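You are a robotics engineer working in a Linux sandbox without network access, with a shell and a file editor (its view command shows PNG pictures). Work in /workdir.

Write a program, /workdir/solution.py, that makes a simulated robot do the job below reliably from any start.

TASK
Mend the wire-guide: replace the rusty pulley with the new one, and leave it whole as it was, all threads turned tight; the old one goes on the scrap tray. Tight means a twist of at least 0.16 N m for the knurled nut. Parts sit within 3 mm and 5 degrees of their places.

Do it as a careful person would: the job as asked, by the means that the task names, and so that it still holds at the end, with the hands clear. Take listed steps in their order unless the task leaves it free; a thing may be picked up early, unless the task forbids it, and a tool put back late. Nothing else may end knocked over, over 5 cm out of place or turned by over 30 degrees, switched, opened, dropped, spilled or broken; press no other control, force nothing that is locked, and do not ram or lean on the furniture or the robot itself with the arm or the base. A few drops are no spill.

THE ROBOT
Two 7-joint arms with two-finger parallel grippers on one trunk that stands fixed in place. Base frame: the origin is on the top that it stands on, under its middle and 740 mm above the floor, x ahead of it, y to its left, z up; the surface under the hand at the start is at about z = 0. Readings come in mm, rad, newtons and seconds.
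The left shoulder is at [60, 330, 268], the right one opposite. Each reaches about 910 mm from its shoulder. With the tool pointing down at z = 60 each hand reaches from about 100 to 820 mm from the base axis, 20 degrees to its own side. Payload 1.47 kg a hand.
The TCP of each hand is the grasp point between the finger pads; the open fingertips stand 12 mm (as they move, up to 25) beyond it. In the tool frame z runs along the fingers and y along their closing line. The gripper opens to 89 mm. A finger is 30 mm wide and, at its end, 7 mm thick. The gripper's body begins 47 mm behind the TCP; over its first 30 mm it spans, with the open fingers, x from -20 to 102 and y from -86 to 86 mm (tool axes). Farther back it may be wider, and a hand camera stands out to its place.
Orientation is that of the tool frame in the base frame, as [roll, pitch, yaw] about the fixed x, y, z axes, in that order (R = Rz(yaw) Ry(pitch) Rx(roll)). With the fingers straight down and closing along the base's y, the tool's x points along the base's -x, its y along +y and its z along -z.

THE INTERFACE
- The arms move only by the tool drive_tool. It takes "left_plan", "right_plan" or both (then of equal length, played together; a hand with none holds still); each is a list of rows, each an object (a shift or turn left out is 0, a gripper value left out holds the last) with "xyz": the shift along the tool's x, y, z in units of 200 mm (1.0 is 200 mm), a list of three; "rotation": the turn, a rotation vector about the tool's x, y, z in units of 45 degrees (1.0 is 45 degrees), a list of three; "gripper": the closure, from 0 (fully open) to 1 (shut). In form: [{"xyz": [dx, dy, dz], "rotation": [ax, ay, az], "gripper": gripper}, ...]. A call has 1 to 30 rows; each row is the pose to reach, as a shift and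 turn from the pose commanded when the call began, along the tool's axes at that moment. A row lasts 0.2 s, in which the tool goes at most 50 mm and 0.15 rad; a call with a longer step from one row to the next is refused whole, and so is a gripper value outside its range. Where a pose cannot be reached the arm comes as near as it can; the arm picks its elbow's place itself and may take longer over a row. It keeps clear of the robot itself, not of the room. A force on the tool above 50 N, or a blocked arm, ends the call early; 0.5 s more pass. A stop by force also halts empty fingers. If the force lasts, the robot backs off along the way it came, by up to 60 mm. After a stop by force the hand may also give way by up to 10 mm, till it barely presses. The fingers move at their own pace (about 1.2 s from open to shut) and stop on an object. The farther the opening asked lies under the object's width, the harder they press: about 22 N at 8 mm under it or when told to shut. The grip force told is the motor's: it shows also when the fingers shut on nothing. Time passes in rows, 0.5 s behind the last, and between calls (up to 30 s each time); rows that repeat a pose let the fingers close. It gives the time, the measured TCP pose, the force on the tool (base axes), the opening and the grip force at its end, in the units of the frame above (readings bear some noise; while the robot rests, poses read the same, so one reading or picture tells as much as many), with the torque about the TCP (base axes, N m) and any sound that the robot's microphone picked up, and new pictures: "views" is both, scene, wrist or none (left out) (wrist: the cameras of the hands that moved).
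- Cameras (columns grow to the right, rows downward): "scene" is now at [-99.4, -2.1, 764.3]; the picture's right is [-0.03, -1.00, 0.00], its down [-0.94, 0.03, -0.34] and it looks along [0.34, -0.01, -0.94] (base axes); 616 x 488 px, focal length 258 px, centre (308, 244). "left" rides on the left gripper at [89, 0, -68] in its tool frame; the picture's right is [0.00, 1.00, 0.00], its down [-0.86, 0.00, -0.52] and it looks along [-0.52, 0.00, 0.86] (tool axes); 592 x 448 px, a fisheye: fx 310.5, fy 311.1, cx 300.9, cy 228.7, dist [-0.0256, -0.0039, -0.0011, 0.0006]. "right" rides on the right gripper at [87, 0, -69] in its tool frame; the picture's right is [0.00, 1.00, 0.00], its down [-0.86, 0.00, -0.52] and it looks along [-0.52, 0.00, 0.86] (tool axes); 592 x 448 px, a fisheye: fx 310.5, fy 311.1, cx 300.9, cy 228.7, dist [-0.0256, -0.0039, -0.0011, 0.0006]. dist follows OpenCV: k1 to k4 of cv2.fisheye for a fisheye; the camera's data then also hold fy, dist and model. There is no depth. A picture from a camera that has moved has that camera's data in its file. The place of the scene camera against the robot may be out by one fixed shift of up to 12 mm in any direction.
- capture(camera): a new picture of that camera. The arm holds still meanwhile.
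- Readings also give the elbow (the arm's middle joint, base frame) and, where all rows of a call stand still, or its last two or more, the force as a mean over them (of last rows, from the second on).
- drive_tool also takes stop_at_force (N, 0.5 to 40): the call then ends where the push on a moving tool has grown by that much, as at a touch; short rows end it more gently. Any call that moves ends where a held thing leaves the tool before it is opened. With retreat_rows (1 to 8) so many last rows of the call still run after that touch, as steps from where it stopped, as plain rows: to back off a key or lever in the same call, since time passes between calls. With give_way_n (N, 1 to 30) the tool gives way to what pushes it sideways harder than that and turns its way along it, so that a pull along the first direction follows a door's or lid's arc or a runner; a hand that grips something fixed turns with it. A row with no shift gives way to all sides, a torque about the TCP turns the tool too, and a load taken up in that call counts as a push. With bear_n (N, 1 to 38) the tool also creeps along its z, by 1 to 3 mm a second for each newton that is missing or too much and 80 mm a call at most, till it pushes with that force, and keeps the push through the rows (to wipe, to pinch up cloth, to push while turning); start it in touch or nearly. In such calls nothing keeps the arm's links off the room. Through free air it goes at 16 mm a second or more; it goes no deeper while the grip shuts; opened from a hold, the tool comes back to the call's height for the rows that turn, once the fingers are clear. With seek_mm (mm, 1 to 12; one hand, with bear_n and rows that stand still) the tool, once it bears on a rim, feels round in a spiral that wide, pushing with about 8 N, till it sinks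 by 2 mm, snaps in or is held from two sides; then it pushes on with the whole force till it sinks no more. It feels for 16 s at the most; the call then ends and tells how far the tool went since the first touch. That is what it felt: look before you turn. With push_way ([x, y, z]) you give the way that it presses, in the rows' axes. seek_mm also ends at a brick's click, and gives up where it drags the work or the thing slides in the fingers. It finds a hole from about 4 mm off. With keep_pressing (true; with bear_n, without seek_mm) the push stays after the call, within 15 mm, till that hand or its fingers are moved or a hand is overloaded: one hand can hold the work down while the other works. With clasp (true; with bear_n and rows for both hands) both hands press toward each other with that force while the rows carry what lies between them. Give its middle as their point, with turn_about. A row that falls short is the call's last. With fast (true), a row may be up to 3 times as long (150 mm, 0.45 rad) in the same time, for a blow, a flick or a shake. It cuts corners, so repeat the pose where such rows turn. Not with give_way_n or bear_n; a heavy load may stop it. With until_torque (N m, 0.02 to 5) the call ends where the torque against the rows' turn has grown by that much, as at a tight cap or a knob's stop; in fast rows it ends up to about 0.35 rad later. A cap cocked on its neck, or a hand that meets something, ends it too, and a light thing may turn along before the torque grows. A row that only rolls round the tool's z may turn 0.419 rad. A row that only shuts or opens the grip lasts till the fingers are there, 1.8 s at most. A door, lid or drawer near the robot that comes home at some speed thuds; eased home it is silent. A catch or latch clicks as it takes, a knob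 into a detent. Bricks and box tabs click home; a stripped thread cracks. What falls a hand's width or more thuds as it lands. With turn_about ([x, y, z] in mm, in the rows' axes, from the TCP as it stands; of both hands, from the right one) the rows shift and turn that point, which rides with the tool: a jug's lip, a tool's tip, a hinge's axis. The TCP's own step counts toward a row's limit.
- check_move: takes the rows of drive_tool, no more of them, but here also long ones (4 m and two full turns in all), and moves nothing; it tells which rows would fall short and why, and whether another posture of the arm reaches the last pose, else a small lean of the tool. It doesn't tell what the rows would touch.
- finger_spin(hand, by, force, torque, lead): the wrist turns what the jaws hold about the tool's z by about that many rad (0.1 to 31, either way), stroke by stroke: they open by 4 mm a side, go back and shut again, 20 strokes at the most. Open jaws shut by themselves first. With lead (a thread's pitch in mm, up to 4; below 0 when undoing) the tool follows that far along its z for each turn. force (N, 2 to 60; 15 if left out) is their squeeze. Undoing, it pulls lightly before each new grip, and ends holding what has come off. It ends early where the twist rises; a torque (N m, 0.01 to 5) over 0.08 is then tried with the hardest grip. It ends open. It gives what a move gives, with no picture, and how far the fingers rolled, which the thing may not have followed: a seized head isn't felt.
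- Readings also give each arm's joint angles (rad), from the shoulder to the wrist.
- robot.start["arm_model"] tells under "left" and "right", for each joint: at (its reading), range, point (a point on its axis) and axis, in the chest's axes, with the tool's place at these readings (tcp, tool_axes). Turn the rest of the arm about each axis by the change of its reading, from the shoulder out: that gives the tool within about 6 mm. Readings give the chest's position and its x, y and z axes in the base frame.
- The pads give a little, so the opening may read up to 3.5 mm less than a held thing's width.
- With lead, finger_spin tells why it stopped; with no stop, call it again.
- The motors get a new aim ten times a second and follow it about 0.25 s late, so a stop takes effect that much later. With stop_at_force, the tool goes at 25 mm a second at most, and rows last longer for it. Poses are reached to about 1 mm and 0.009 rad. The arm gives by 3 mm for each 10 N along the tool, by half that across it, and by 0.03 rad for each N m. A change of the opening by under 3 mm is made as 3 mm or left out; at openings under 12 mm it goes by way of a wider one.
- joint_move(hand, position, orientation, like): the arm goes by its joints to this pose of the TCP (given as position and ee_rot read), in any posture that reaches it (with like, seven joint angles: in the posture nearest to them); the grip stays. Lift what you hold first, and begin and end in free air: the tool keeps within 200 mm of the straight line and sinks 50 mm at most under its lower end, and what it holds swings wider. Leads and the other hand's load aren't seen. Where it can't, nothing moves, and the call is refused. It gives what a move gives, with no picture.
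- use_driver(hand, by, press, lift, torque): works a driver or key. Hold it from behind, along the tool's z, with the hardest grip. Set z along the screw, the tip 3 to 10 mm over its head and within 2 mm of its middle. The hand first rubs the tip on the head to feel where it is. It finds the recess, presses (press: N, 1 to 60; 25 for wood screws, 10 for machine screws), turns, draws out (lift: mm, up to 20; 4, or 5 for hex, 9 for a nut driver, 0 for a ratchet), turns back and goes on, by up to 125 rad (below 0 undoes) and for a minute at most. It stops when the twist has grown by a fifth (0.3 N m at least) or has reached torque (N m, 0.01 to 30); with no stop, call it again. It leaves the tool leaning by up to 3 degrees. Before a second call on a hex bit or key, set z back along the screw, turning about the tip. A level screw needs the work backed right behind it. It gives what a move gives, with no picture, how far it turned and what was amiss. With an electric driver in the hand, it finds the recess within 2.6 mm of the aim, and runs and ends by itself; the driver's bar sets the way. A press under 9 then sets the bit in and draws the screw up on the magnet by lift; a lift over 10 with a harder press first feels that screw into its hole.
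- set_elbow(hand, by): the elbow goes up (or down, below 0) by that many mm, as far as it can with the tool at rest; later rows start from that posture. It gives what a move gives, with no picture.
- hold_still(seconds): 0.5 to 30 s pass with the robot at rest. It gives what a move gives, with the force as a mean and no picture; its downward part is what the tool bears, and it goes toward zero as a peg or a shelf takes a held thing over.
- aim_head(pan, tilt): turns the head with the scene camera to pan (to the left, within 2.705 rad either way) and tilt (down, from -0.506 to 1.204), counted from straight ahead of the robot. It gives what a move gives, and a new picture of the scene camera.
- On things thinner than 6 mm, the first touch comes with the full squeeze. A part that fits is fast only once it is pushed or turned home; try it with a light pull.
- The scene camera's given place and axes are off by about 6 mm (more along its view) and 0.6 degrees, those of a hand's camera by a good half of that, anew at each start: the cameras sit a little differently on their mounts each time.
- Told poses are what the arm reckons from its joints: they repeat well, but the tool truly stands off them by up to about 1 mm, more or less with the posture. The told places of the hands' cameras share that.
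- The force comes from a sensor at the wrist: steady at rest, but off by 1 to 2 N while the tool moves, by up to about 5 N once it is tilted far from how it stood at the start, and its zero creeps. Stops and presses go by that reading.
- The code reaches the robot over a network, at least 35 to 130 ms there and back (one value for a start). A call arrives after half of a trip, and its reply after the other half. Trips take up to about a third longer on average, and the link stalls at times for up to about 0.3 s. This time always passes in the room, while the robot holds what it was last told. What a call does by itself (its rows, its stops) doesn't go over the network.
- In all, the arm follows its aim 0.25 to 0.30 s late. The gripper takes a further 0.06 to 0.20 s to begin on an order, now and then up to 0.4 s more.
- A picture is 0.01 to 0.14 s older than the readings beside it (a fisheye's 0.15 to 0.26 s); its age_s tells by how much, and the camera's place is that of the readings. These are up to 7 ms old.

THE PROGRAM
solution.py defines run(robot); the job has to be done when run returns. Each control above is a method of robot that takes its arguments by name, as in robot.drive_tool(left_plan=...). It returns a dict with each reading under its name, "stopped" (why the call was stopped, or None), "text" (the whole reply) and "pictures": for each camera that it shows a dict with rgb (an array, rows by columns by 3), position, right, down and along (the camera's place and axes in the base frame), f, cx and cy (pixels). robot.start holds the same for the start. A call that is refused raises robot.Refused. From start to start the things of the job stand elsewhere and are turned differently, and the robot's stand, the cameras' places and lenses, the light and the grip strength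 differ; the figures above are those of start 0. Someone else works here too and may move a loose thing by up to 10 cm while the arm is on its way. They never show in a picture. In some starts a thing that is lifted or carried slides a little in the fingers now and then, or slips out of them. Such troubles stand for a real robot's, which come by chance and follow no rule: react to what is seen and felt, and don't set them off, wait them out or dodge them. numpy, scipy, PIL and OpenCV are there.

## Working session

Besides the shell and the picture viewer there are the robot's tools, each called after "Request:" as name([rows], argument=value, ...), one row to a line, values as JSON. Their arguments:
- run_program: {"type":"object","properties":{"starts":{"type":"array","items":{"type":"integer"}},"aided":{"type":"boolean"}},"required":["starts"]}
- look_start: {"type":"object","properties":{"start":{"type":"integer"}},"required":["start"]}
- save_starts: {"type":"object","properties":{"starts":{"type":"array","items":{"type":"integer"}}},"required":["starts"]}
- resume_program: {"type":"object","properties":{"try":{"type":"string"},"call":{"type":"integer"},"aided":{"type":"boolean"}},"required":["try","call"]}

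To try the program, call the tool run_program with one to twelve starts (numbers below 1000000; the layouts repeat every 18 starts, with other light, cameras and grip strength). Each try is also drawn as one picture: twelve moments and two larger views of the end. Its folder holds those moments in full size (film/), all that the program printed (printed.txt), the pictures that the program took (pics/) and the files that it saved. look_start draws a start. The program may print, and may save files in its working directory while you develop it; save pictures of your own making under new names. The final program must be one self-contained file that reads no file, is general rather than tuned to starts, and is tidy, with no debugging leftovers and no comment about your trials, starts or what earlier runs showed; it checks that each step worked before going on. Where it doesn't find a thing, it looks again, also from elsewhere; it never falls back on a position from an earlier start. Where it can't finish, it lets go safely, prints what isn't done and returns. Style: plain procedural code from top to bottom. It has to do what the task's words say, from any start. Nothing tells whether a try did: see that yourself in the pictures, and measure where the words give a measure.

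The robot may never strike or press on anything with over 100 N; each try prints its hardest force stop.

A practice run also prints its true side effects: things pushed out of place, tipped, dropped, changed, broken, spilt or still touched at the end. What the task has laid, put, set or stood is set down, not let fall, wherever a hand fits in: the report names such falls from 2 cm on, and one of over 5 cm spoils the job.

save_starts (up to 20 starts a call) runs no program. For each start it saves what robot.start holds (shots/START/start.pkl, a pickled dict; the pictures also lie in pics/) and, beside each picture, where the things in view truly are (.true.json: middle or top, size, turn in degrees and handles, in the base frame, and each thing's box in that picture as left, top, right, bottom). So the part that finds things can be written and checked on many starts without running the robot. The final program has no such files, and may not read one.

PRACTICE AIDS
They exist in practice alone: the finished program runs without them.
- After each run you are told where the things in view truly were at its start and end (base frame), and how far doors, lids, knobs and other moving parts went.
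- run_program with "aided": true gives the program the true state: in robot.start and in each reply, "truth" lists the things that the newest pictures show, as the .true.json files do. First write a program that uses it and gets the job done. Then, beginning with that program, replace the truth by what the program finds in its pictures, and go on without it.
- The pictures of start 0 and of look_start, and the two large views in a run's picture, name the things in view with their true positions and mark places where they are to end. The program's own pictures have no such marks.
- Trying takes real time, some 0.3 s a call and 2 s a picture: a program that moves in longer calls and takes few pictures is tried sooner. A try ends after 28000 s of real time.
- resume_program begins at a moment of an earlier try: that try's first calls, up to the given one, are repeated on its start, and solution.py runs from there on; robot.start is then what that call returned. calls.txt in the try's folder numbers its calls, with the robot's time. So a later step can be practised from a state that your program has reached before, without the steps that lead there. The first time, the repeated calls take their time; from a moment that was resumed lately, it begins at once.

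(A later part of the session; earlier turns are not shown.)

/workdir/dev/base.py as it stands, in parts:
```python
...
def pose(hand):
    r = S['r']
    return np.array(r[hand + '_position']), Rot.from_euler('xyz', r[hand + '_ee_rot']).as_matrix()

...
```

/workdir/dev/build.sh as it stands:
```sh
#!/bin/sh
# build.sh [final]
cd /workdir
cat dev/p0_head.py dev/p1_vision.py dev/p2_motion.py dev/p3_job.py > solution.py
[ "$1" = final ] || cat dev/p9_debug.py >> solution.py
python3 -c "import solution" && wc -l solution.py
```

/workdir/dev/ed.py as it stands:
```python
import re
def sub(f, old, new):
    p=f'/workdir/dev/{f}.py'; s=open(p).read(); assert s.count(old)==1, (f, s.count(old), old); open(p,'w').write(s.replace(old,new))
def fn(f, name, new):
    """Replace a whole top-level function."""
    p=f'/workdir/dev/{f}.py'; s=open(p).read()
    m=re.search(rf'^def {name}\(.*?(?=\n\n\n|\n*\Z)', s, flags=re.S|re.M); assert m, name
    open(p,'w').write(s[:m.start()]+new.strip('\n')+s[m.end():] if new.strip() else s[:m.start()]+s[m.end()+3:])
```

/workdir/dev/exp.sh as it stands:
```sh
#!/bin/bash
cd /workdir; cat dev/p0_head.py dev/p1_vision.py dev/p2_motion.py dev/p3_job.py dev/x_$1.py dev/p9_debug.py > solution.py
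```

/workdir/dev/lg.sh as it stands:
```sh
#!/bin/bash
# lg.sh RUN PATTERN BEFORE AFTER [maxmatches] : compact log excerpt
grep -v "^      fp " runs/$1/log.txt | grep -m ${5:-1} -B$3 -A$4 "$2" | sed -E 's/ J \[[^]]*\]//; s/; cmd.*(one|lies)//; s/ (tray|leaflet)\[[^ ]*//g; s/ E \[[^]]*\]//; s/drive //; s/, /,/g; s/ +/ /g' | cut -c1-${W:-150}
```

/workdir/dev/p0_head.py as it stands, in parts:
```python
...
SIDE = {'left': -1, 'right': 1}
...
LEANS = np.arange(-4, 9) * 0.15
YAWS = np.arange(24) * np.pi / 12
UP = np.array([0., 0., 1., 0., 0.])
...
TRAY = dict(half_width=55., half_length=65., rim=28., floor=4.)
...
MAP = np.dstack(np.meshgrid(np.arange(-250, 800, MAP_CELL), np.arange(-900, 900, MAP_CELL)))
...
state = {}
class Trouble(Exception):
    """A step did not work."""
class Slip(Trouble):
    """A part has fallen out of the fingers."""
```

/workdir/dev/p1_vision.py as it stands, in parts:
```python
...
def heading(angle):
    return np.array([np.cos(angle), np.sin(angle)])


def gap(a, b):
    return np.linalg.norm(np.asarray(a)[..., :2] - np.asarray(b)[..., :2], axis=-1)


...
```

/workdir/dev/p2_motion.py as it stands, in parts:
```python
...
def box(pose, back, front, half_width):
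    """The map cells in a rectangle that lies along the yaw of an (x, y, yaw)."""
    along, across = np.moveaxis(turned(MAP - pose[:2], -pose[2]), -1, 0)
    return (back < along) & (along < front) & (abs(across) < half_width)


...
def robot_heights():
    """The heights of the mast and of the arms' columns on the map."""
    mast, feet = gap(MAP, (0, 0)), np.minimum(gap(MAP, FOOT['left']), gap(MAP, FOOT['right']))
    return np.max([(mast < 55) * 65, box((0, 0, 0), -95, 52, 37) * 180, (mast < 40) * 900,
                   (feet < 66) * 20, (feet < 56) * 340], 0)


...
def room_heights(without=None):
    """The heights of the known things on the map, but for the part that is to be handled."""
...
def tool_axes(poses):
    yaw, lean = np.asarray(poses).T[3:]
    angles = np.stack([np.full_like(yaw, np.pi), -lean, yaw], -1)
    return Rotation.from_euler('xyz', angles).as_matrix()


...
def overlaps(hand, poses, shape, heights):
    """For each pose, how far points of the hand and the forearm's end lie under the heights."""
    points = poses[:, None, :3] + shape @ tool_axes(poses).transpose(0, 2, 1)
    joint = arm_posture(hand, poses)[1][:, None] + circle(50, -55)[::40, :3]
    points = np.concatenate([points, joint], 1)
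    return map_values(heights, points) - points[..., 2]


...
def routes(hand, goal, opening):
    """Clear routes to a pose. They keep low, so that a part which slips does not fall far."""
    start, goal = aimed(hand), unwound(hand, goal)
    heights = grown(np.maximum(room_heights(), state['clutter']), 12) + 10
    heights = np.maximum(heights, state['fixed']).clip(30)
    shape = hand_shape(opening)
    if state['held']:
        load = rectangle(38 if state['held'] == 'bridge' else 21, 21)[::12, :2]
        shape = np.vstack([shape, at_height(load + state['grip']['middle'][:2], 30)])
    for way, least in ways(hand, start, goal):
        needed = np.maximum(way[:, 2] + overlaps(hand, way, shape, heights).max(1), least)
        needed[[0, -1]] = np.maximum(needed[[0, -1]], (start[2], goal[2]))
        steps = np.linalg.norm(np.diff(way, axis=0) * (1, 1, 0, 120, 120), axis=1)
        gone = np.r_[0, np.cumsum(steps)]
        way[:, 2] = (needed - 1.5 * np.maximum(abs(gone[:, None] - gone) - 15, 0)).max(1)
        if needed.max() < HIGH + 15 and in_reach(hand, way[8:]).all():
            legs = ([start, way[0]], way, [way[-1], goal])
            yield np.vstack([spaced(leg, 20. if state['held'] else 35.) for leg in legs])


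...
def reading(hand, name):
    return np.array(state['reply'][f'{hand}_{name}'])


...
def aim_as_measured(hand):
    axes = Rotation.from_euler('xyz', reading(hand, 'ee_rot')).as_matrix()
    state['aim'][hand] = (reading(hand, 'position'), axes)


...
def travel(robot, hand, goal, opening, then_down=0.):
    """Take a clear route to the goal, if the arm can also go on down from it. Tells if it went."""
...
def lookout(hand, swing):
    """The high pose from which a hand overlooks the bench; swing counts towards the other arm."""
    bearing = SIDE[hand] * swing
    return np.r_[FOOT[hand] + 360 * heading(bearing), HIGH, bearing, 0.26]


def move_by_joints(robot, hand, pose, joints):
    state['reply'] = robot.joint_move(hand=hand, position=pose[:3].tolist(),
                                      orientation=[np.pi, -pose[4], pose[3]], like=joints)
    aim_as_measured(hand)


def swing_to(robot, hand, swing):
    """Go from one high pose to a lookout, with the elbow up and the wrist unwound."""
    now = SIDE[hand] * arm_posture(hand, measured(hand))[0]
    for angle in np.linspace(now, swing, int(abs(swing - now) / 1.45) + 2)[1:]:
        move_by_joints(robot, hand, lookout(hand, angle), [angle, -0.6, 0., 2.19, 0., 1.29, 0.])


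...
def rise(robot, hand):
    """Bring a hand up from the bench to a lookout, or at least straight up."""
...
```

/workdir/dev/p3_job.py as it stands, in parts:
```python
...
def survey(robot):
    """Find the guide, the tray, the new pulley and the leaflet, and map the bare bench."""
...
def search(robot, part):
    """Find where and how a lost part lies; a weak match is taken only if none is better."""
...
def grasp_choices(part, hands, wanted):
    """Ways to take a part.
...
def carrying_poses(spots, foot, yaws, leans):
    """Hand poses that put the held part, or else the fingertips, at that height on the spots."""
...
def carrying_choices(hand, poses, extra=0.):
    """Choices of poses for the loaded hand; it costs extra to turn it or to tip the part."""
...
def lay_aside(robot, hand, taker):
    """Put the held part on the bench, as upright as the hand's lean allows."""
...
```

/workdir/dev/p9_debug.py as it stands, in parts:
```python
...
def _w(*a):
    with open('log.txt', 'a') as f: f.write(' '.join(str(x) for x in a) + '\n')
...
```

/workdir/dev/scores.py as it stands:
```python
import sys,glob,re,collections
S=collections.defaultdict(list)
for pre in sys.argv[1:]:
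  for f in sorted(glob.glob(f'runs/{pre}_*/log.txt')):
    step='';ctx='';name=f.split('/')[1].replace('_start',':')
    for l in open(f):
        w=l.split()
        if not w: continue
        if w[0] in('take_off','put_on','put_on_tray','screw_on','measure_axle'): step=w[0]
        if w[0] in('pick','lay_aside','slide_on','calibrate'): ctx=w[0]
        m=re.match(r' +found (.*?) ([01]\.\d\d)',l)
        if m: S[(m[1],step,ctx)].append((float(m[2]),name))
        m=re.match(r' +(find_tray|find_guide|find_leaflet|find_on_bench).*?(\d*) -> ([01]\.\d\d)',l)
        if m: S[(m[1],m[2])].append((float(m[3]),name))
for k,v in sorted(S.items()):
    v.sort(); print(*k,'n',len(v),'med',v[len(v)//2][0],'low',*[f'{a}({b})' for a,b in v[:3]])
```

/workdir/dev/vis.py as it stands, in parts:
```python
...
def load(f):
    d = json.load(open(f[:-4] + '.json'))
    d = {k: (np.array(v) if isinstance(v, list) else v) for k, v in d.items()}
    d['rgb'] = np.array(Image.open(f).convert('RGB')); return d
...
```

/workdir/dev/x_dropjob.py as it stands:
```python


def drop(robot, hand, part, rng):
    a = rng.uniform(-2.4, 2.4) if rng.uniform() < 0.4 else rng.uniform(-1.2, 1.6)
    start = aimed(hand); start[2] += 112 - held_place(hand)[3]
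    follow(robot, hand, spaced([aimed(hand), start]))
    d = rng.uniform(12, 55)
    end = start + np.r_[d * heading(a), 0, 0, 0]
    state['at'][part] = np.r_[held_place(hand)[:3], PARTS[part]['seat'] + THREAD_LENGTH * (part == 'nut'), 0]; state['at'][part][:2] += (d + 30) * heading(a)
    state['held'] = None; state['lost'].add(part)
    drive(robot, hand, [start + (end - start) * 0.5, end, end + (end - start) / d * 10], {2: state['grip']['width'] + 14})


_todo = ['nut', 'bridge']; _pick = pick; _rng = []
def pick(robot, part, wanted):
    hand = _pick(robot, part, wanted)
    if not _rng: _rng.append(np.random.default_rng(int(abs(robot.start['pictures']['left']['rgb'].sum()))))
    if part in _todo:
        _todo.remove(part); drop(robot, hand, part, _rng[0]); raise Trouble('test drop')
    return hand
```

```bash
cd /workdir && grep -m2 -E "mount" runs/024_start40/log.txt | cut -c1-150; grep -B17 seek runs/024_start40/log.txt | sed -E 's/ (tray|leaflet|rusty|nut|bridge)\[[^ ]*//g; s/drive //; s/, /,/g; s/ +/ /g; s/; cmd.*//' | cut -c1-150; grep -m1 -E "mount" runs/024_start41/log.txt | cut -c1-150;  W=120 dev/lg.sh 024_start41 seek 14 0 | grep -v capt
```

```text
    mount [-1.82 -0.31 -2.39  0.06  0.25  0.17] [170.19 -29.73  -1.62  82.     0.  ]
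    mount [-2.97 -2.25  5.35 -0.18  0.02  0.1 ] [  6.43 233.31   0.     0.     0.  ]
 #211 331.4 joint r 0 [376.1,-502.3,389.7] [-0.26,-0.496] F [-0.2,-0.2,-0.3] M 0.0 w 52.8 0.0 J [-0.5 -0. -0. 0. ] E [ -45 -272 540] 
 #212 334.1 joint r 0 [283.5,-48.3,390.1] [-0.255,0.902] F [-0.6,0.0,-0.1] M -0.02 w 52.8 0.1 J [ 0.9 0. 0. -0. ] E [ -17 -423 539] 
 #214 337.7 r 14 [262.8,171.4,85.7] [-0.004,1.309] F [-0.2,-0.2,-0.2] M -0.01 w 52.8 0.1 J [ 1. 0.2 -0.1 -0. ] E [ 139 -183 515] 
locate right new pulley 0.4
 #216 capture right new[261,170,7]-136/0
 found new pulley 0.87 [261.41 170.42 -0.26 0. 0. ]
 #217 339.7 r 1 [262.9,172.0,58.5] [-0.005,1.309] F [-0.3,-0.1,0.5] M -0.01 w 52.8 0.0 J [ 1.1 0.1 -0.1 -0.1] E [ 141 -172 507] 
 #218 341.6 r 4 stop6 [263.1,171.5,25.9] [-0.005,1.309] F [-0.5,0.2,0.0] M -0.01 w 52.8 0.1 J [ 1.1 0.1 -0.1 -0. ] E [ 149 -158 494] 
 #219 343.0 r 1 [263.1,171.5,26.1] [-0.005,1.309] F [-0.7,0.0,0.3] M 0.0 w 41.9 28.3 J [ 1.1 0.1 -0.1 -0. ] E [ 149 -158 494] 
 #220 344.0 r 2 stop20 [263.1,171.9,37.8] [-0.005,1.309] F [-0.2,-0.2,-1.5] M 0.0 w 41.9 27.9 J [ 1.1 0.1 -0.1 -0. ] E [ 146 -163 499] 
 #222 348.8 r 16 [171.4,-26.2,137.6] [-0.004,1.566] F [-0.4,-0.1,-1.0] M 0.0 w 41.9 27.9 J [ 1. 0.2 0.1 -0.4] E [ 18 -376 559] 
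 #223 capture right new[171,-28,119]-122/0
 sits_well right -> True
 grip [-1.58 -0. 19.09] [171.39 -27.7 -0. 111.47 0. ]
slide_on right [170.19 -28.15 84.09 1.57 0. ] 3.5
 #224 350.0 r 2 [171.4,-25.9,124.9] [-0.004,1.566] F [-0.3,0.1,-1.1] M 0.0 w 41.9 27.6 J [ 1. 0.2 0.1 -0.4] E [ 23 -367 560] 
 #225 351.8 r 7 stop4 [171.5,-25.2,120.0] [-0.004,1.566] F [-0.5,-0.1,0.0] M 0.0 w 41.9 27.6 J [ 1. 0.2 0.1 -0.4] E [ 25 -364 562] TOUCH
 #226 358.1 r 3 bear8 seek4 [169.9,-28.4,83.9] [-0.005,1.569] F [0.0,0.1,-0.2] M 0.01 w 41.9 27.9 J [ 1. 0.2 0.1 -0.4] E [ 38 -341 565] it sank and be
    mount [ 0.8   0.43  0.38 -0.09 -0.09 -0.08] [169.9   70.06  -1.62  82.     0.  ]
locate right new pulley 0.4
 found new pulley 0.90 [260.43 226.79 0. 0. 0. ]
 #135 243.7 r 1 [262.1,228.2,58.5] [-0.005,1.305] F [-0.1,-0.5,0.3] M 0.02 w 52.8 0.1 
 #136 245.6 r 4 stop6 [261.9,228.0,25.8] [-0.003,1.305] F [-0.1,-0.1,0.2] M 0.01 w 52.8 0.0 
 #137 247.0 r 1 [261.7,228.0,25.7] [-0.003,1.305] F [-0.4,0.0,0.3] M 0.02 w 40.9 21.8 
 #138 248.1 r 2 stop20 [262.1,227.4,38.4] [-0.003,1.305] F [-0.2,-0.2,-1.1] M 0.0 w 40.9 21.9 
 #140 251.9 r 15 [171.3,72.4,137.7] [-0.003,1.567] F [0.1,0.0,-1.2] M 0.02 w 40.9 22.1 
 sits_well right -> True
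 grip [-1.56 -0. 18.7 ] [171.29 70.89 0.26 111.98 0. ]
slide_on right [169.9 71.62 83.7 1.57 0. ] 3.5
 #142 253.2 r 2 [171.3,72.9,124.6] [-0.004,1.571] F [0.0,-0.3,-0.8] M 0.0 w 40.9 21.5 
 #143 255.1 r 7 stop4 [171.2,73.2,119.7] [-0.005,1.571] F [-0.1,-0.1,0.1] M 0.01 w 40.9 22.0 TOUCH
 #144 261.8 r 3 bear8 seek4 [170.0,70.9,83.4] [0.002,1.571] F [0.0,-0.6,0.6] M 0.0 w 40.9 22.5 it sank and bears again,o
```

```bash
cd /workdir && python3 - <<'EOF'
import re,glob,numpy as np
rows=[]
for f in glob.glob('runs/02[46]_*/log.txt'):
    last=None;acc=[]
    for l in list(open(f))+['#0 0 joint r 0 [0,0,0] [0,0] F']:
        m=re.search(r'#\d+ \S+ (joint|drive) ([lr]) \d+.*?\[([^]]*)\] \[([^]]*)\] F',l)
        if not m: continue
        p=float(m[4].split(',')[0])
        if m[1]=='joint':
            if last is not None and len(acc)>8 and abs(last+.26)<.02: rows.append((last+.26,np.mean(acc)))
            last=p;acc=[]
        elif abs(p)<.02: acc.append(p)
r=np.array(rows); print(len(r),np.polyfit(*r.T,1),np.corrcoef(r.T)[0,1],r.std(0))
EOF
```

```text
36 [-2.06757123e-01 -1.52962497e-05] -0.416313002970996 [0.00241954 0.00120164]
```

```bash
cd /workdir && cat > dev/x_aim.py <<'EOF'


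def run(robot):
    state.clear()
    state.update(reply=robot.start, aim={}, mount={}, at={}, held=None, active=None, leaflet=None, lost=set(), fixed=robot_heights())
    survey(robot)
    h = state['active'] = 'right'
    def err(p):
        A = Rotation.from_euler('xyz', reading(h, 'ee_rot')).as_matrix()
        return np.r_[reading(h, 'position') - p[:3], 1000 * Rotation.from_matrix(A @ tool_axes(p).T).as_rotvec()].round(1)
    for i, s in enumerate([0.9, 0.9, 0.6, 0.6, 0.8, 0.8, 0.3, 0.3, 0.7, 0.7, 0.1, 0.1]):
        swing_to(robot, h, -0.5); swing_to(robot, h, s); p = lookout(h, s)
        if i == 0: _w(state['reply']['text'][-400:])
        if i % 2: state['aim'][h] = (p[:3], tool_axes(p))
        e0 = err(p); es = []
        for g in ([262, 171, 86, 1.31, 0], [250, 150, 60, 1.31, 0], [170, -28, 150, 1.57, 0], [200, -128, 150, 1.2, 0]):
            g = np.array(g, float); travel(robot, h, g, 50); es.append(err(g))
        _w('RES', 'req ' if i % 2 else 'meas', e0, '->', np.mean(es, 0).round(1))
        rise(robot, h)
EOF
dev/exp.sh aim
```

```text
(no output)
```

Request:
run_program(starts=[40], aided=true)

```text
start 40: the program ran to its end; ended at 264 s after 186 calls; force stops 0; side effects: none; picture: runs/028_start40/film.png
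truly, at the start (base frame, mm): new pulley middle [91.0, 210.0, 7.0], turned -124.0 degrees; pulley bridge middle [170.0, -56.0, 77.0], turned -90.0 degrees; knurled nut middle [170.0, -30.0, 92.0], turned -90.0 degrees; rusty pulley middle [170.0, -30.0, 65.0], turned -90.0 degrees; scrap tray middle [269.0, -331.0, 14.0], turned 11.0 degrees; leaflet middle [418.0, 15.0, 133.0], turned -94.0 degrees
truly, at the end (base frame, mm): new pulley middle [91.0, 210.0, 7.0], turned -124.0 degrees; pulley bridge middle [170.0, -56.0, 77.0], turned -90.0 degrees; knurled nut middle [170.0, -30.0, 92.0], turned -90.0 degrees; rusty pulley middle [170.0, -30.0, 65.0], turned -90.0 degrees; scrap tray middle [269.0, -331.0, 14.0], turned 11.0 degrees; leaflet middle [418.0, 15.0, 133.0], turned -94.0 degrees
calls 186 t 264.2 cpu 7 elbow 508.0 fmax 1
```

```bash
cd /workdir && grep RES runs/028_start40/log.txt | sort
```

```text
RES meas [ 0.1  0.7 -0.1 -0.4 -0.  -2.1] -> [-0.8 -0.8  0.1 -2.2 -1.   1.2]
RES meas [ 0.2 -0.5  0.  -1.5 -0.5 -2.4] -> [-1.   0.3  0.6  2.5  2.7  2.8]
RES meas [-0.1 -0.7  0.2  0.1  2.5  0.4] -> [ 0.8  0.8 -0.4  0.1 -4.7 -0.8]
RES meas [-0.2  0.9  0.1 -0.4  2.5 -3.6] -> [ 0.6 -1.2 -0.4 -1.1 -3.3  3.2]
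RES meas [-0.4  0.3  0.3  1.2  1.   4.4] -> [ 1.5 -0.1 -0.4 -0.1 -0.1 -3.8]
RES meas [-0.4 -0.1  0.   0.4  0.4  0.2] -> [ 0.2 -0.  -0.1 -0.2 -1.5 -1. ]
RES req  [ 0.1  0.7  0.  -0.3 -0.3 -2.1] -> [ 0.3  0.  -0.1  0.2  0.4 -2. ]
RES req  [ 0.2  0.8 -0.2 -1.5 -0.5 -2.4] -> [-0.2  0.1  0.3  2.2 -1.2 -1. ]
RES req  [ 0.3 -0.6  0.3  0.4 -3.3 -0.4] -> [ 0.1 -0.6  0.   0.5  1.1 -1.5]
RES req  [ 0.8 -0.7 -0.3 -1.4  3.1 -0.6] -> [-0.1 -0.1  0.   1.4  0.1 -2. ]
RES req  [-0.1  0.2  0.2 -1.7  1.2  1.8] -> [-0.2  0.   0.1  0.1  0.4  1.5]
RES req  [-0.1  1.5 -0.3  1.3  2.1 -1.6] -> [ 0.  -0.  -0.  -1.4  1.   1.2]
```

```bash
cd /workdir && cat > /tmp/e.py <<'EOF'
import sys; sys.path.insert(0,'dev')
from ed import *
sub('p2_motion',"""like=joints)
    aim_as_measured(hand)
""","""like=joints)
    state['aim'][hand] = (pose[:3], tool_axes(pose))
    if state['reply']['stopped']:
        aim_as_measured(hand)
        raise Trouble(f'the {hand} arm was stopped on its way')
""")
EOF
python3 /tmp/e.py && dev/build.sh; grep -h " joint " runs/02*/log.txt | sed -E 's/.* J \[[^]]*\]//; s/ E \[[^]]*\]//; s/[0-9]+/N/g' | sort | uniq -c
```

```text
1600 solution.py
   1369  
    643   #N check left row N: joint N at its end (N is at the shoul .. ; another posture of the arm r
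    151   #N check left row N: joint N, N at its end (N is at the sh .. ; another posture of the arm r
   2190   #N check right row N: joint N at its end (N is at the shoul .. ; another posture of the arm r
     97   #N check right row N: joint N at its end (N is at the should .. ; another posture of the arm r
   2550   #N check right row N: joint N, N at its end (N is at the sh .. ; another posture of the arm r
   1108   #N check right row N: joint N, N at its end (N is at the sho .. ; another posture of the arm r
     93   #N check right row N: joint N, N, N at its end (N is at the  .. ; another posture of the arm r
     53   #N check right row N: joint N, N, N at its end (N is at the .. ; another posture of the arm r
    102   hardest press of base, trunk or arm so far=N N stops so far=N
     10   stops so far=N
    486   stops so far=N, the hardest at N N
```

Request:
run_program(starts=[200,201,202,203,204,205,206,207,208,209,210,211], aided=true)

```text
start 200: the program ran to its end; ended at 421 s after 259 calls; force stops 0; side effects: none; picture: runs/029_start200/film.png
truly, at the start (base frame, mm): new pulley middle [197.0, 252.0, 7.0], turned 9.0 degrees; pulley bridge middle [120.0, 44.0, 77.0], turned -90.0 degrees; knurled nut middle [120.0, 70.0, 92.0], turned -90.0 degrees; rusty pulley middle [120.0, 70.0, 65.0], turned -90.0 degrees; scrap tray middle [177.0, -170.0, 14.0], turned 121.0 degrees; leaflet middle [407.0, 115.0, 133.0], turned -99.0 degrees; guide wheel carton middle [495.0, 500.0, 25.0], turned -82.0 degrees; leaflet middle [701.0, -330.0, 133.0], turned 90.0 degrees
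truly, at the end (base frame, mm): new pulley middle [120.0, 70.0, 65.0], turned 60.0 degrees; pulley bridge middle [120.0, 44.0, 77.0], turned -89.0 degrees; knurled nut middle [120.0, 70.0, 92.0], turned 70.0 degrees; rusty pulley middle [178.0, -173.0, 11.0], turned -102.0 degrees; scrap tray middle [177.0, -170.0, 14.0], turned 121.0 degrees; leaflet middle [407.0, 115.0, 133.0], turned -99.0 degrees
The wire-guide is mended; the nut was turned to 0.25 N m.
calls 259 t 421.1 cpu 11 elbow 455.1 fmax 4

start 201: the program ran to its end; ended at 619 s after 519 calls; force stops 0; side effects: none; picture: runs/029_start201/film.png
truly, at the start (base frame, mm): new pulley middle [59.0, 136.0, 7.0], turned -135.0 degrees; pulley bridge middle [170.0, 144.0, 77.0], turned -90.0 degrees; knurled nut middle [170.0, 170.0, 92.0], turned -90.0 degrees; rusty pulley middle [170.0, 170.0, 65.0], turned -90.0 degrees; scrap tray middle [301.0, -88.0, 14.0], turned -49.0 degrees; leaflet middle [376.0, 244.0, 133.0], turned -88.0 degrees; guide wheel carton middle [545.0, 600.0, 25.0], turned -82.0 degrees; clamp strap middle [420.0, -270.0, 6.0], turned -93.0 degrees
truly, at the end (base frame, mm): new pulley middle [170.0, 170.0, 65.0], turned 165.0 degrees; pulley bridge middle [170.0, 144.0, 77.0], turned -89.0 degrees; knurled nut middle [170.0, 170.0, 92.0], turned 36.0 degrees; rusty pulley middle [303.0, -91.0, 11.0], turned -53.0 degrees; scrap tray middle [301.0, -88.0, 14.0], turned -49.0 degrees; leaflet middle [376.0, 244.0, 133.0], turned -88.0 degrees
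Could not put the new pulley on: there is no clear way to the axle for the new pulley
Could not put the part aside: there is no free place for the new pulley
The wire-guide is mended; the nut was turned to 0.27 N m.
calls 519 t 619.2 cpu 27 elbow 513.9 fmax 4

start 202: the program ran to its end; ended at 523 s after 366 calls; force stops 0; side effects: none; picture: runs/029_start202/film.png
truly, at the start (base frame, mm): pulley spacer middle [170.0, -30.0, 52.0], turned -90.0 degrees; new pulley middle [91.0, 210.0, 7.0], turned -124.0 degrees; pulley bridge middle [170.0, -56.0, 77.0], turned -90.0 degrees; knurled nut middle [170.0, -30.0, 92.0], turned -90.0 degrees; rusty pulley middle [170.0, -30.0, 65.0], turned -90.0 degrees; scrap tray middle [268.0, -331.0, 14.0], turned 11.0 degrees; leaflet middle [418.0, 15.0, 133.0], turned -94.0 degrees; clamp strap middle [420.0, -470.0, 6.0], turned -93.0 degrees; leaflet middle [751.0, -430.0, 133.0], turned 90.0 degrees
truly, at the end (base frame, mm): new pulley middle [170.0, -30.0, 65.0], turned -107.0 degrees; pulley bridge middle [170.0, -56.0, 77.0], turned -90.0 degrees; knurled nut middle [170.0, -30.0, 92.0], turned 78.0 degrees; rusty pulley middle [273.0, -330.0, 11.0], turned -140.0 degrees; scrap tray middle [269.0, -331.0, 14.0], turned 11.0 degrees; leaflet middle [418.0, 15.0, 133.0], turned -94.0 degrees
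The wire-guide is mended; the nut was turned to 0.25 N m.
calls 366 t 523.0 cpu 17 elbow 493.9 fmax 4

start 203: the program ran to its end; ended at 451 s after 278 calls; force stops 0; side effects: none; picture: runs/029_start203/film.png
truly, at the start (base frame, mm): new pulley middle [261.0, 227.0, 7.0], turned 148.0 degrees; pulley bridge middle [170.0, 44.0, 77.0], turned -90.0 degrees; knurled nut middle [170.0, 70.0, 92.0], turned -90.0 degrees; rusty pulley middle [170.0, 70.0, 65.0], turned -90.0 degrees; scrap tray middle [193.0, -172.0, 14.0], turned 36.0 degrees; leaflet middle [441.0, 74.0, 133.0], turned -97.0 degrees; guide wheel carton middle [545.0, 500.0, 25.0], turned -82.0 degrees; clamp strap middle [420.0, -370.0, 6.0], turned -93.0 degrees
truly, at the end (base frame, mm): new pulley middle [170.0, 70.0, 65.0], turned 164.0 degrees; pulley bridge middle [170.0, 44.0, 77.0], turned -90.0 degrees; knurled nut middle [170.0, 70.0, 92.0], turned 33.0 degrees; rusty pulley middle [197.0, -171.0, 11.0], turned -107.0 degrees; scrap tray middle [193.0, -172.0, 14.0], turned 36.0 degrees; leaflet middle [441.0, 74.0, 133.0], turned -97.0 degrees
The wire-guide is mended; the nut was turned to 0.31 N m.
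calls 278 t 451.1 cpu 11 elbow 453.9 fmax 4

start 204: the program ran to its end; ended at 422 s after 260 calls; force stops 0; side effects: none; picture: runs/029_start204/film.png
truly, at the start (base frame, mm): new pulley middle [224.0, 117.0, 7.0], turned 76.0 degrees; pulley bridge middle [170.0, 44.0, 77.0], turned -90.0 degrees; knurled nut middle [170.0, 70.0, 92.0], turned -90.0 degrees; rusty pulley middle [170.0, 70.0, 65.0], turned -90.0 degrees; scrap tray middle [50.0, -144.0, 14.0], turned 85.0 degrees; leaflet middle [475.0, 116.0, 133.0], turned -85.0 degrees; clamp strap middle [420.0, -370.0, 6.0], turned -93.0 degrees
truly, at the end (base frame, mm): new pulley middle [170.0, 70.0, 65.0], turned 136.0 degrees; pulley bridge middle [170.0, 44.0, 77.0], turned -90.0 degrees; knurled nut middle [170.0, 70.0, 92.0], turned 67.0 degrees; rusty pulley middle [52.0, -141.0, 11.0], turned -102.0 degrees; scrap tray middle [50.0, -144.0, 14.0], turned 85.0 degrees; leaflet middle [475.0, 116.0, 133.0], turned -85.0 degrees
The wire-guide is mended; the nut was turned to 0.25 N m.
calls 260 t 421.9 cpu 11 elbow 515.0 fmax 3

start 205: the program ran to its end; ended at 424 s after 273 calls; force stops 0; side effects: none; picture: runs/029_start205/film.png
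truly, at the start (base frame, mm): new pulley middle [135.0, 166.0, 7.0], turned 85.0 degrees; pulley bridge middle [170.0, 44.0, 77.0], turned -90.0 degrees; knurled nut middle [170.0, 70.0, 92.0], turned -90.0 degrees; rusty pulley middle [170.0, 70.0, 65.0], turned -90.0 degrees; scrap tray middle [75.0, -155.0, 14.0], turned -110.0 degrees; leaflet middle [431.0, 184.0, 133.0], turned -98.0 degrees; guide wheel carton middle [545.0, 500.0, 25.0], turned -82.0 degrees
truly, at the end (base frame, mm): new pulley middle [170.0, 70.0, 65.0], turned -155.0 degrees; pulley bridge middle [170.0, 44.0, 77.0], turned -90.0 degrees; knurled nut middle [170.0, 70.0, 92.0], turned 34.0 degrees; rusty pulley middle [74.0, -155.0, 11.0], turned -81.0 degrees; scrap tray middle [75.0, -156.0, 14.0], turned -110.0 degrees; leaflet middle [431.0, 184.0, 133.0], turned -98.0 degrees
The wire-guide is mended; the nut was turned to 0.29 N m.
calls 273 t 424.2 cpu 11 elbow 490.9 fmax 5

start 206: the program ran to its end; ended at 654 s after 447 calls; force stops 0; side effects: none; picture: runs/029_start206/film.png
truly, at the start (base frame, mm): pulley spacer middle [170.0, 170.0, 52.0], turned -90.0 degrees; new pulley middle [274.0, 150.0, 7.0], turned 87.0 degrees; pulley bridge middle [170.0, 144.0, 77.0], turned -90.0 degrees; knurled nut middle [170.0, 170.0, 92.0], turned -90.0 degrees; rusty pulley middle [170.0, 170.0, 65.0], turned -90.0 degrees; scrap tray middle [164.0, -157.0, 14.0], turned 7.0 degrees; leaflet middle [474.0, 164.0, 133.0], turned -80.0 degrees; guide wheel carton middle [545.0, 600.0, 25.0], turned -82.0 degrees; clamp strap middle [420.0, -270.0, 6.0], turned -93.0 degrees
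truly, at the end (base frame, mm): new pulley middle [170.0, 170.0, 65.0], turned -36.0 degrees; pulley bridge middle [170.0, 144.0, 77.0], turned -89.0 degrees; knurled nut middle [170.0, 170.0, 92.0], turned 24.0 degrees; rusty pulley middle [216.0, -76.0, 11.0], turned -100.0 degrees; scrap tray middle [216.0, -75.0, 14.0], turned 6.0 degrees; leaflet middle [474.0, 164.0, 133.0], turned -80.0 degrees
Could not put the rusty pulley on the tray: the rusty pulley slipped out of the fingers
Could not put the new pulley on: the new pulley slipped out of the fingers
The wire-guide is mended; the nut was turned to 0.25 N m.
calls 447 t 654.1 cpu 48 elbow 419.0 fmax 3

start 207: the program ran to its end; ended at 417 s after 267 calls; force stops 0; side effects: none; picture: runs/029_start207/film.png
truly, at the start (base frame, mm): new pulley middle [100.0, 128.0, 7.0], turned 11.0 degrees; pulley bridge middle [170.0, 144.0, 77.0], turned -90.0 degrees; knurled nut middle [170.0, 170.0, 92.0], turned -90.0 degrees; rusty pulley middle [170.0, 170.0, 65.0], turned -90.0 degrees; scrap tray middle [136.0, -108.0, 14.0], turned 32.0 degrees; leaflet middle [458.0, 63.0, 133.0], turned -93.0 degrees; guide wheel carton middle [545.0, 600.0, 25.0], turned -82.0 degrees; clamp strap middle [420.0, -270.0, 6.0], turned -93.0 degrees; leaflet middle [751.0, -230.0, 133.0], turned 90.0 degrees
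truly, at the end (base frame, mm): new pulley middle [170.0, 170.0, 65.0], turned -140.0 degrees; pulley bridge middle [170.0, 144.0, 77.0], turned -90.0 degrees; knurled nut middle [170.0, 170.0, 92.0], turned 72.0 degrees; rusty pulley middle [138.0, -106.0, 11.0], turned -34.0 degrees; scrap tray middle [136.0, -108.0, 14.0], turned 32.0 degrees; leaflet middle [458.0, 63.0, 133.0], turned -93.0 degrees
The wire-guide is mended; the nut was turned to 0.25 N m.
calls 267 t 416.6 cpu 10 elbow 479.9 fmax 4

start 208: the program ran to its end; ended at 430 s after 266 calls; force stops 0; side effects: none; picture: runs/029_start208/film.png
truly, at the start (base frame, mm): new pulley middle [240.0, 132.0, 7.0], turned 145.0 degrees; pulley bridge middle [170.0, 44.0, 77.0], turned -90.0 degrees; knurled nut middle [170.0, 70.0, 92.0], turned -90.0 degrees; rusty pulley middle [170.0, 70.0, 65.0], turned -90.0 degrees; scrap tray middle [296.0, -255.0, 14.0], turned 92.0 degrees; leaflet middle [455.0, 57.0, 133.0], turned -91.0 degrees; clamp strap middle [420.0, -370.0, 6.0], turned -93.0 degrees
truly, at the end (base frame, mm): new pulley middle [170.0, 70.0, 65.0], turned 160.0 degrees; pulley bridge middle [170.0, 44.0, 77.0], turned -90.0 degrees; knurled nut middle [170.0, 70.0, 92.0], turned 50.0 degrees; rusty pulley middle [298.0, -251.0, 11.0], turned -91.0 degrees; scrap tray middle [296.0, -255.0, 14.0], turned 92.0 degrees; leaflet middle [455.0, 57.0, 133.0], turned -91.0 degrees
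The wire-guide is mended; the nut was turned to 0.28 N m.
calls 266 t 430.0 cpu 10 elbow 508.2 fmax 4

start 209: the program ran to its end; ended at 433 s after 282 calls; force stops 0; side effects: none; picture: runs/029_start209/film.png
truly, at the start (base frame, mm): new pulley middle [121.0, 221.0, 7.0], turned 171.0 degrees; pulley bridge middle [170.0, 44.0, 77.0], turned -90.0 degrees; knurled nut middle [170.0, 70.0, 92.0], turned -90.0 degrees; rusty pulley middle [170.0, 70.0, 65.0], turned -90.0 degrees; scrap tray middle [282.0, -186.0, 14.0], turned 130.0 degrees; leaflet middle [414.0, 153.0, 133.0], turned -103.0 degrees; clamp strap middle [420.0, -370.0, 6.0], turned -93.0 degrees
truly, at the end (base frame, mm): new pulley middle [170.0, 70.0, 65.0], turned -9.0 degrees; pulley bridge middle [170.0, 44.0, 77.0], turned -90.0 degrees; knurled nut middle [170.0, 70.0, 92.0], turned 38.0 degrees; rusty pulley middle [277.0, -184.0, 11.0], turned -60.0 degrees; scrap tray middle [282.0, -186.0, 14.0], turned 130.0 degrees; leaflet middle [414.0, 153.0, 133.0], turned -103.0 degrees
The wire-guide is mended; the nut was turned to 0.25 N m.
calls 282 t 432.9 cpu 11 elbow 432.1 fmax 6

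start 210: the program ran to its end; ended at 544 s after 361 calls; force stops 0; side effects: none; picture: runs/029_start210/film.png
truly, at the start (base frame, mm): new pulley middle [162.0, 360.0, 7.0], turned -85.0 degrees; pulley bridge middle [170.0, 144.0, 77.0], turned -90.0 degrees; knurled nut middle [170.0, 170.0, 92.0], turned -90.0 degrees; rusty pulley middle [170.0, 170.0, 65.0], turned -90.0 degrees; scrap tray middle [158.0, -142.0, 14.0], turned 21.0 degrees; leaflet middle [468.0, 165.0, 133.0], turned -93.0 degrees; clamp strap middle [420.0, -270.0, 6.0], turned -93.0 degrees; leaflet middle [751.0, -230.0, 133.0], turned 90.0 degrees
truly, at the end (base frame, mm): pulley spacer middle [170.0, 170.0, 52.0], turned -90.0 degrees; new pulley middle [170.0, 170.0, 65.0], turned -88.0 degrees; pulley bridge middle [170.0, 144.0, 77.0], turned -91.0 degrees; knurled nut middle [170.0, 170.0, 92.0], turned 52.0 degrees; rusty pulley middle [162.0, -140.0, 11.0], turned 5.0 degrees; scrap tray middle [158.0, -142.0, 14.0], turned 21.0 degrees; leaflet middle [468.0, 165.0, 133.0], turned -93.0 degrees
The wire-guide is mended; the nut was turned to 0.27 N m.
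calls 361 t 544.1 cpu 24 elbow 424.0 fmax 4

start 211: the program ran to its end; ended at 486 s after 303 calls; force stops 0; side effects: none; picture: runs/029_start211/film.png
truly, at the start (base frame, mm): new pulley middle [199.0, 379.0, 7.0], turned 108.0 degrees; pulley bridge middle [170.0, 144.0, 77.0], turned -90.0 degrees; knurled nut middle [170.0, 170.0, 92.0], turned -90.0 degrees; rusty pulley middle [170.0, 170.0, 65.0], turned -90.0 degrees; scrap tray middle [145.0, -88.0, 14.0], turned -64.0 degrees; leaflet middle [499.0, 110.0, 133.0], turned -88.0 degrees
truly, at the end (base frame, mm): new pulley middle [170.0, 170.0, 65.0], turned 123.0 degrees; pulley bridge middle [170.0, 144.0, 77.0], turned -90.0 degrees; knurled nut middle [170.0, 170.0, 92.0], turned 41.0 degrees; rusty pulley middle [145.0, -89.0, 11.0], turned -78.0 degrees; scrap tray middle [145.0, -88.0, 14.0], turned -64.0 degrees; leaflet middle [499.0, 110.0, 133.0], turned -88.0 degrees
The wire-guide is mended; the nut was turned to 0.26 N m.
calls 303 t 486.2 cpu 11 elbow 425.0 fmax 3
```

```bash
cd /workdir; W=170 dev/lg.sh 029_start201 "no clear way" 8 14 | grep -v capture; grep -c seek runs/029_*/log.txt | grep -v ":0"
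```

```text
 #313 286.9 r 12 [70.6,130.9,84.8] [0.003,2.618] F [-0.1,-0.8,0.0] M 0.0 w 54.0 0.1 
locate right new pulley 0.4
 found new pulley 0.89 [ 59.91 136.28 0. 0. 0. ]
 #316 289.3 r 1 [68.3,131.2,56.9] [0.004,2.616] F [0.0,-0.4,0.3] M 0.0 w 54.0 0.1 
 #317 291.2 r 4 stop6 [68.0,131.2,24.6] [0.004,2.616] F [-0.4,-0.4,0.3] M 0.01 w 54.0 0.1 
 #318 292.7 r 1 [68.1,131.0,24.5] [0.004,2.616] F [-0.3,-0.6,0.3] M 0.01 w 40.5 28.0 
 #319 293.8 r 2 stop20 [68.3,131.0,37.3] [0.003,2.618] F [0.0,-0.2,-0.7] M 0.0 w 40.5 27.0 
TROUBLE in put_on there is no clear way to the axle for the new pulley
let_go
 #321 298.2 r 5 stop25 [68.3,130.9,82.0] [0.004,2.616] F [-0.2,-0.5,-0.7] M 0.0 w 40.5 27.2 
lay_aside right right
TROUBLE in lay_aside there is no free place for the new pulley
 #323 306.4 r 7 stop4 [68.3,131.3,24.6] [0.004,2.616] F [0.2,-0.9,0.7] M 0.01 w 40.5 27.6 TOUCH
 #324 308.0 r 4 [68.5,131.4,79.3] [0.004,2.616] F [-0.2,-0.3,0.1] M 0.0 w 53.2 0.0 
put_on new pulley
pick new pulley right
search new pulley
 #327 322.3 r 30 stop15 [68.8,131.2,390.3] [0.002,2.616] F [0.0,-0.6,0.1] M 0.0 w 53.2 0.0 
 #328 324.4 joint r 0 [283.8,-48.5,390.0] [-0.262,0.901] F [-0.2,-0.6,0.2] M 0.0 w 53.2 0.0 
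 #330 329.0 r 17 [61.6,136.0,199.7] [0.3,-0.262] F [-0.2,-0.3,0.1] M 0.0 w 60.1 0.0 
 #335 332.4 r 5 [61.0,136.4,198.1] [0.15,0.003] F [-0.2,-0.4,0.1] M 0.0 w 60.1 0.0 
runs/029_start203/log.txt:1
runs/029_start208/log.txt:1
runs/029_start209/log.txt:1
```

```bash
cd /workdir && cat > /tmp/e.py <<'EOF'
import sys; sys.path.insert(0,'dev')
from ed import *
sub('p2_motion','''    """Clear routes to a pose. They keep low, so that a part which slips does not fall far."""
''','''    """Clear routes to a pose. They keep low, so that a part which slips does not fall far.

    Over the first bit, the robot is left to keep clear of itself, so that a tight spot can be left.
    """
''')
sub('p2_motion',"""    heights = np.maximum(heights, state['fixed']).clip(30)
""","""    heights = np.array([heights, np.maximum(heights, state['fixed'])]).clip(30)
""")
sub('p2_motion',"""        needed = np.maximum(way[:, 2] + overlaps(hand, way, shape, heights).max(1), least)
""","""        over_things, over_all = way[:, 2] + overlaps(hand, way, shape, heights).max(-1)
        needed = np.maximum(np.r_[over_things[:8], over_all[8:]], least)
""")
EOF
python3 /tmp/e.py && dev/build.sh;  awk 'length>100{print FILENAME": "FNR}' dev/p[0-3]*.py; cat dev/lib.py; ls dev
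```

```text
1604 solution.py
import pickle, re, sys, glob, time
for f in ('p0_head','p1_vision','p2_motion','p3_job'): exec(compile(open(f'/workdir/dev/{f}.py').read(), f, 'exec'))
np.set_printoptions(precision=2, suppress=True, linewidth=200)
base.py
build.sh
ed.py
ev.sh
exp.sh
lg.sh
lib.py
mont.py
old015
old019
p0_head.py
p1_vision.py
p2_motion.py
p3_job.py
p9_debug.py
pic.sh
scores.py
slips.py
t_close.py
t_drops.py
t_survey.py
vis.py
x_aim.py
x_dropjob.py
x_drops.py
x_guard.py
x_keepout.py
x_stuck.py
x_undo.py
```

```bash
cd /workdir && nproc && cat > dev/t_cover.py <<'EOF'
exec(open('/workdir/dev/lib.py').read())
from multiprocessing import Pool
def one(d):
    state.clear(); state.update(pickle.load(open(d + '/state.pkl', 'rb')))
    log = open(d + '/log.txt').read(); out = []; spots = {}
    for part in ('nut', 'bridge'):
        m = re.search(r'take_off %s.*?lay_aside.*?found %s \S+ \[([^]]*)\]' % (part, part), log, re.S)
        state['at'][part] = np.array(m[1].split(), float)
    state['at'].pop('rusty pulley'); rng = np.random.default_rng(0)
    for part in ('new pulley', 'nut', 'bridge'):
        home = state['at'][part].copy(); solid = np.maximum(room_heights(part), state['fixed']) > 0; solid |= ~state['bench']; n = 0; bad = []
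        while n < 40:
            p = home + np.r_[rng.uniform(30, 100) * heading(rng.uniform(0, 7)), 0, 0, 0]
            shape = box(p, -42, 42, 15) if part == 'bridge' else gap(MAP, p) < (18 if part == 'nut' else 25)
            if (shape & solid).any(): continue
            n += 1; state['at'][part] = p
            ch = sorted(grasp_choices(part, SIDE, state['worker']), key=lambda c: c[0]); ok = False
            for c, hand, pose, op in ch[:40:4]:
                l = lookout(hand, 0.5); state['aim'][hand] = (l[:3], tool_axes(l))
                if next(routes(hand, pose + 60 * UP, op), None) is not None: ok = True; break
            if not ok: bad.append((int(p[0]), int(p[1]), len(ch)))
        state['at'][part] = home
        if bad: out.append(f'{part} {len(bad)} {bad[:5]}')
    home = state['tray'].copy(); state['tray'] = np.array([2000., 0, 0]); solid = (np.maximum(room_heights(), state['fixed']) > 0) | ~state['bench']; n = 0; bad = []
    state['held'] = 'rusty pulley'; state['grip'] = dict(middle=np.array([0, 0, 18.]), axes=np.diag([1., -1, -1]), width=41., toppled=False)
    for _ in range(400):
        p = home + np.r_[rng.uniform(30, 100) * heading(rng.uniform(0, 7)), 0]
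        if n >= 40 or (box(p, -55, 55, 65) & solid).any(): continue
        n += 1; state['tray'] = p
        poses = carrying_poses([p], TRAY['floor'], p[2] + YAWS, LEANS)
        if not any(carrying_choices(h, poses) for h in SIDE): bad.append((int(p[0]), int(p[1])))
    if bad: out.append(f'tray {len(bad)}/{n} {bad[:5]}')
    return d[-2:], out
for r in Pool(6).map(one, sorted(glob.glob('runs/024_start*'))+sorted(glob.glob('runs/026_start*'))[1:]): print(r[0], *r[1], sep=' | ')
EOF
time OMP_NUM_THREADS=1 OPENBLAS_NUM_THREADS=1 python3 dev/t_cover.py
```

```text
2
36
37
38
39
40
41
42
43
44
45
46
47
48
49
50
51
52 | new pulley 1 [(-41, 167, 526)]
53
real	4m4.800s
user	6m54.273s
sys	1m2.969s
```

```bash
cd /workdir && python3 - <<'EOF'
s=open('dev/x_dropjob.py').read()
s=s[:s.index('_todo = ')]+'''_plan = {}; _pick = pick; _rng = []; _sits = sits_well
def pick(robot, part, wanted):
    hand = _pick(robot, part, wanted)
    if not _rng:
        _rng.append(np.random.default_rng(int(abs(robot.start['pictures']['left']['rgb'].sum()))))
        _plan.update({'nut': _rng[0].integers(2), 'bridge': _rng[0].integers(2), 'rusty pulley': 0, 'new pulley': 1})
    if _plan.get(part) == 0:
        del _plan[part]; drop(robot, hand, part, _rng[0]); raise Slip('test drop')
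    return hand
def sits_well(robot, hand):
    part = state['held']
    if _plan.get(part) == 1:
        del _plan[part]; drop(robot, hand, part, _rng[0]); raise Slip('test drop')
    return _sits(robot, hand)
_print = print
def print(*a):
    if 'test drop' not in str(a): _print(*a)
'''
open('dev/x_dropjob.py','w').write(s)
EOF
dev/exp.sh dropjob; python3 -c "import solution"
```

```text
(no output)
```

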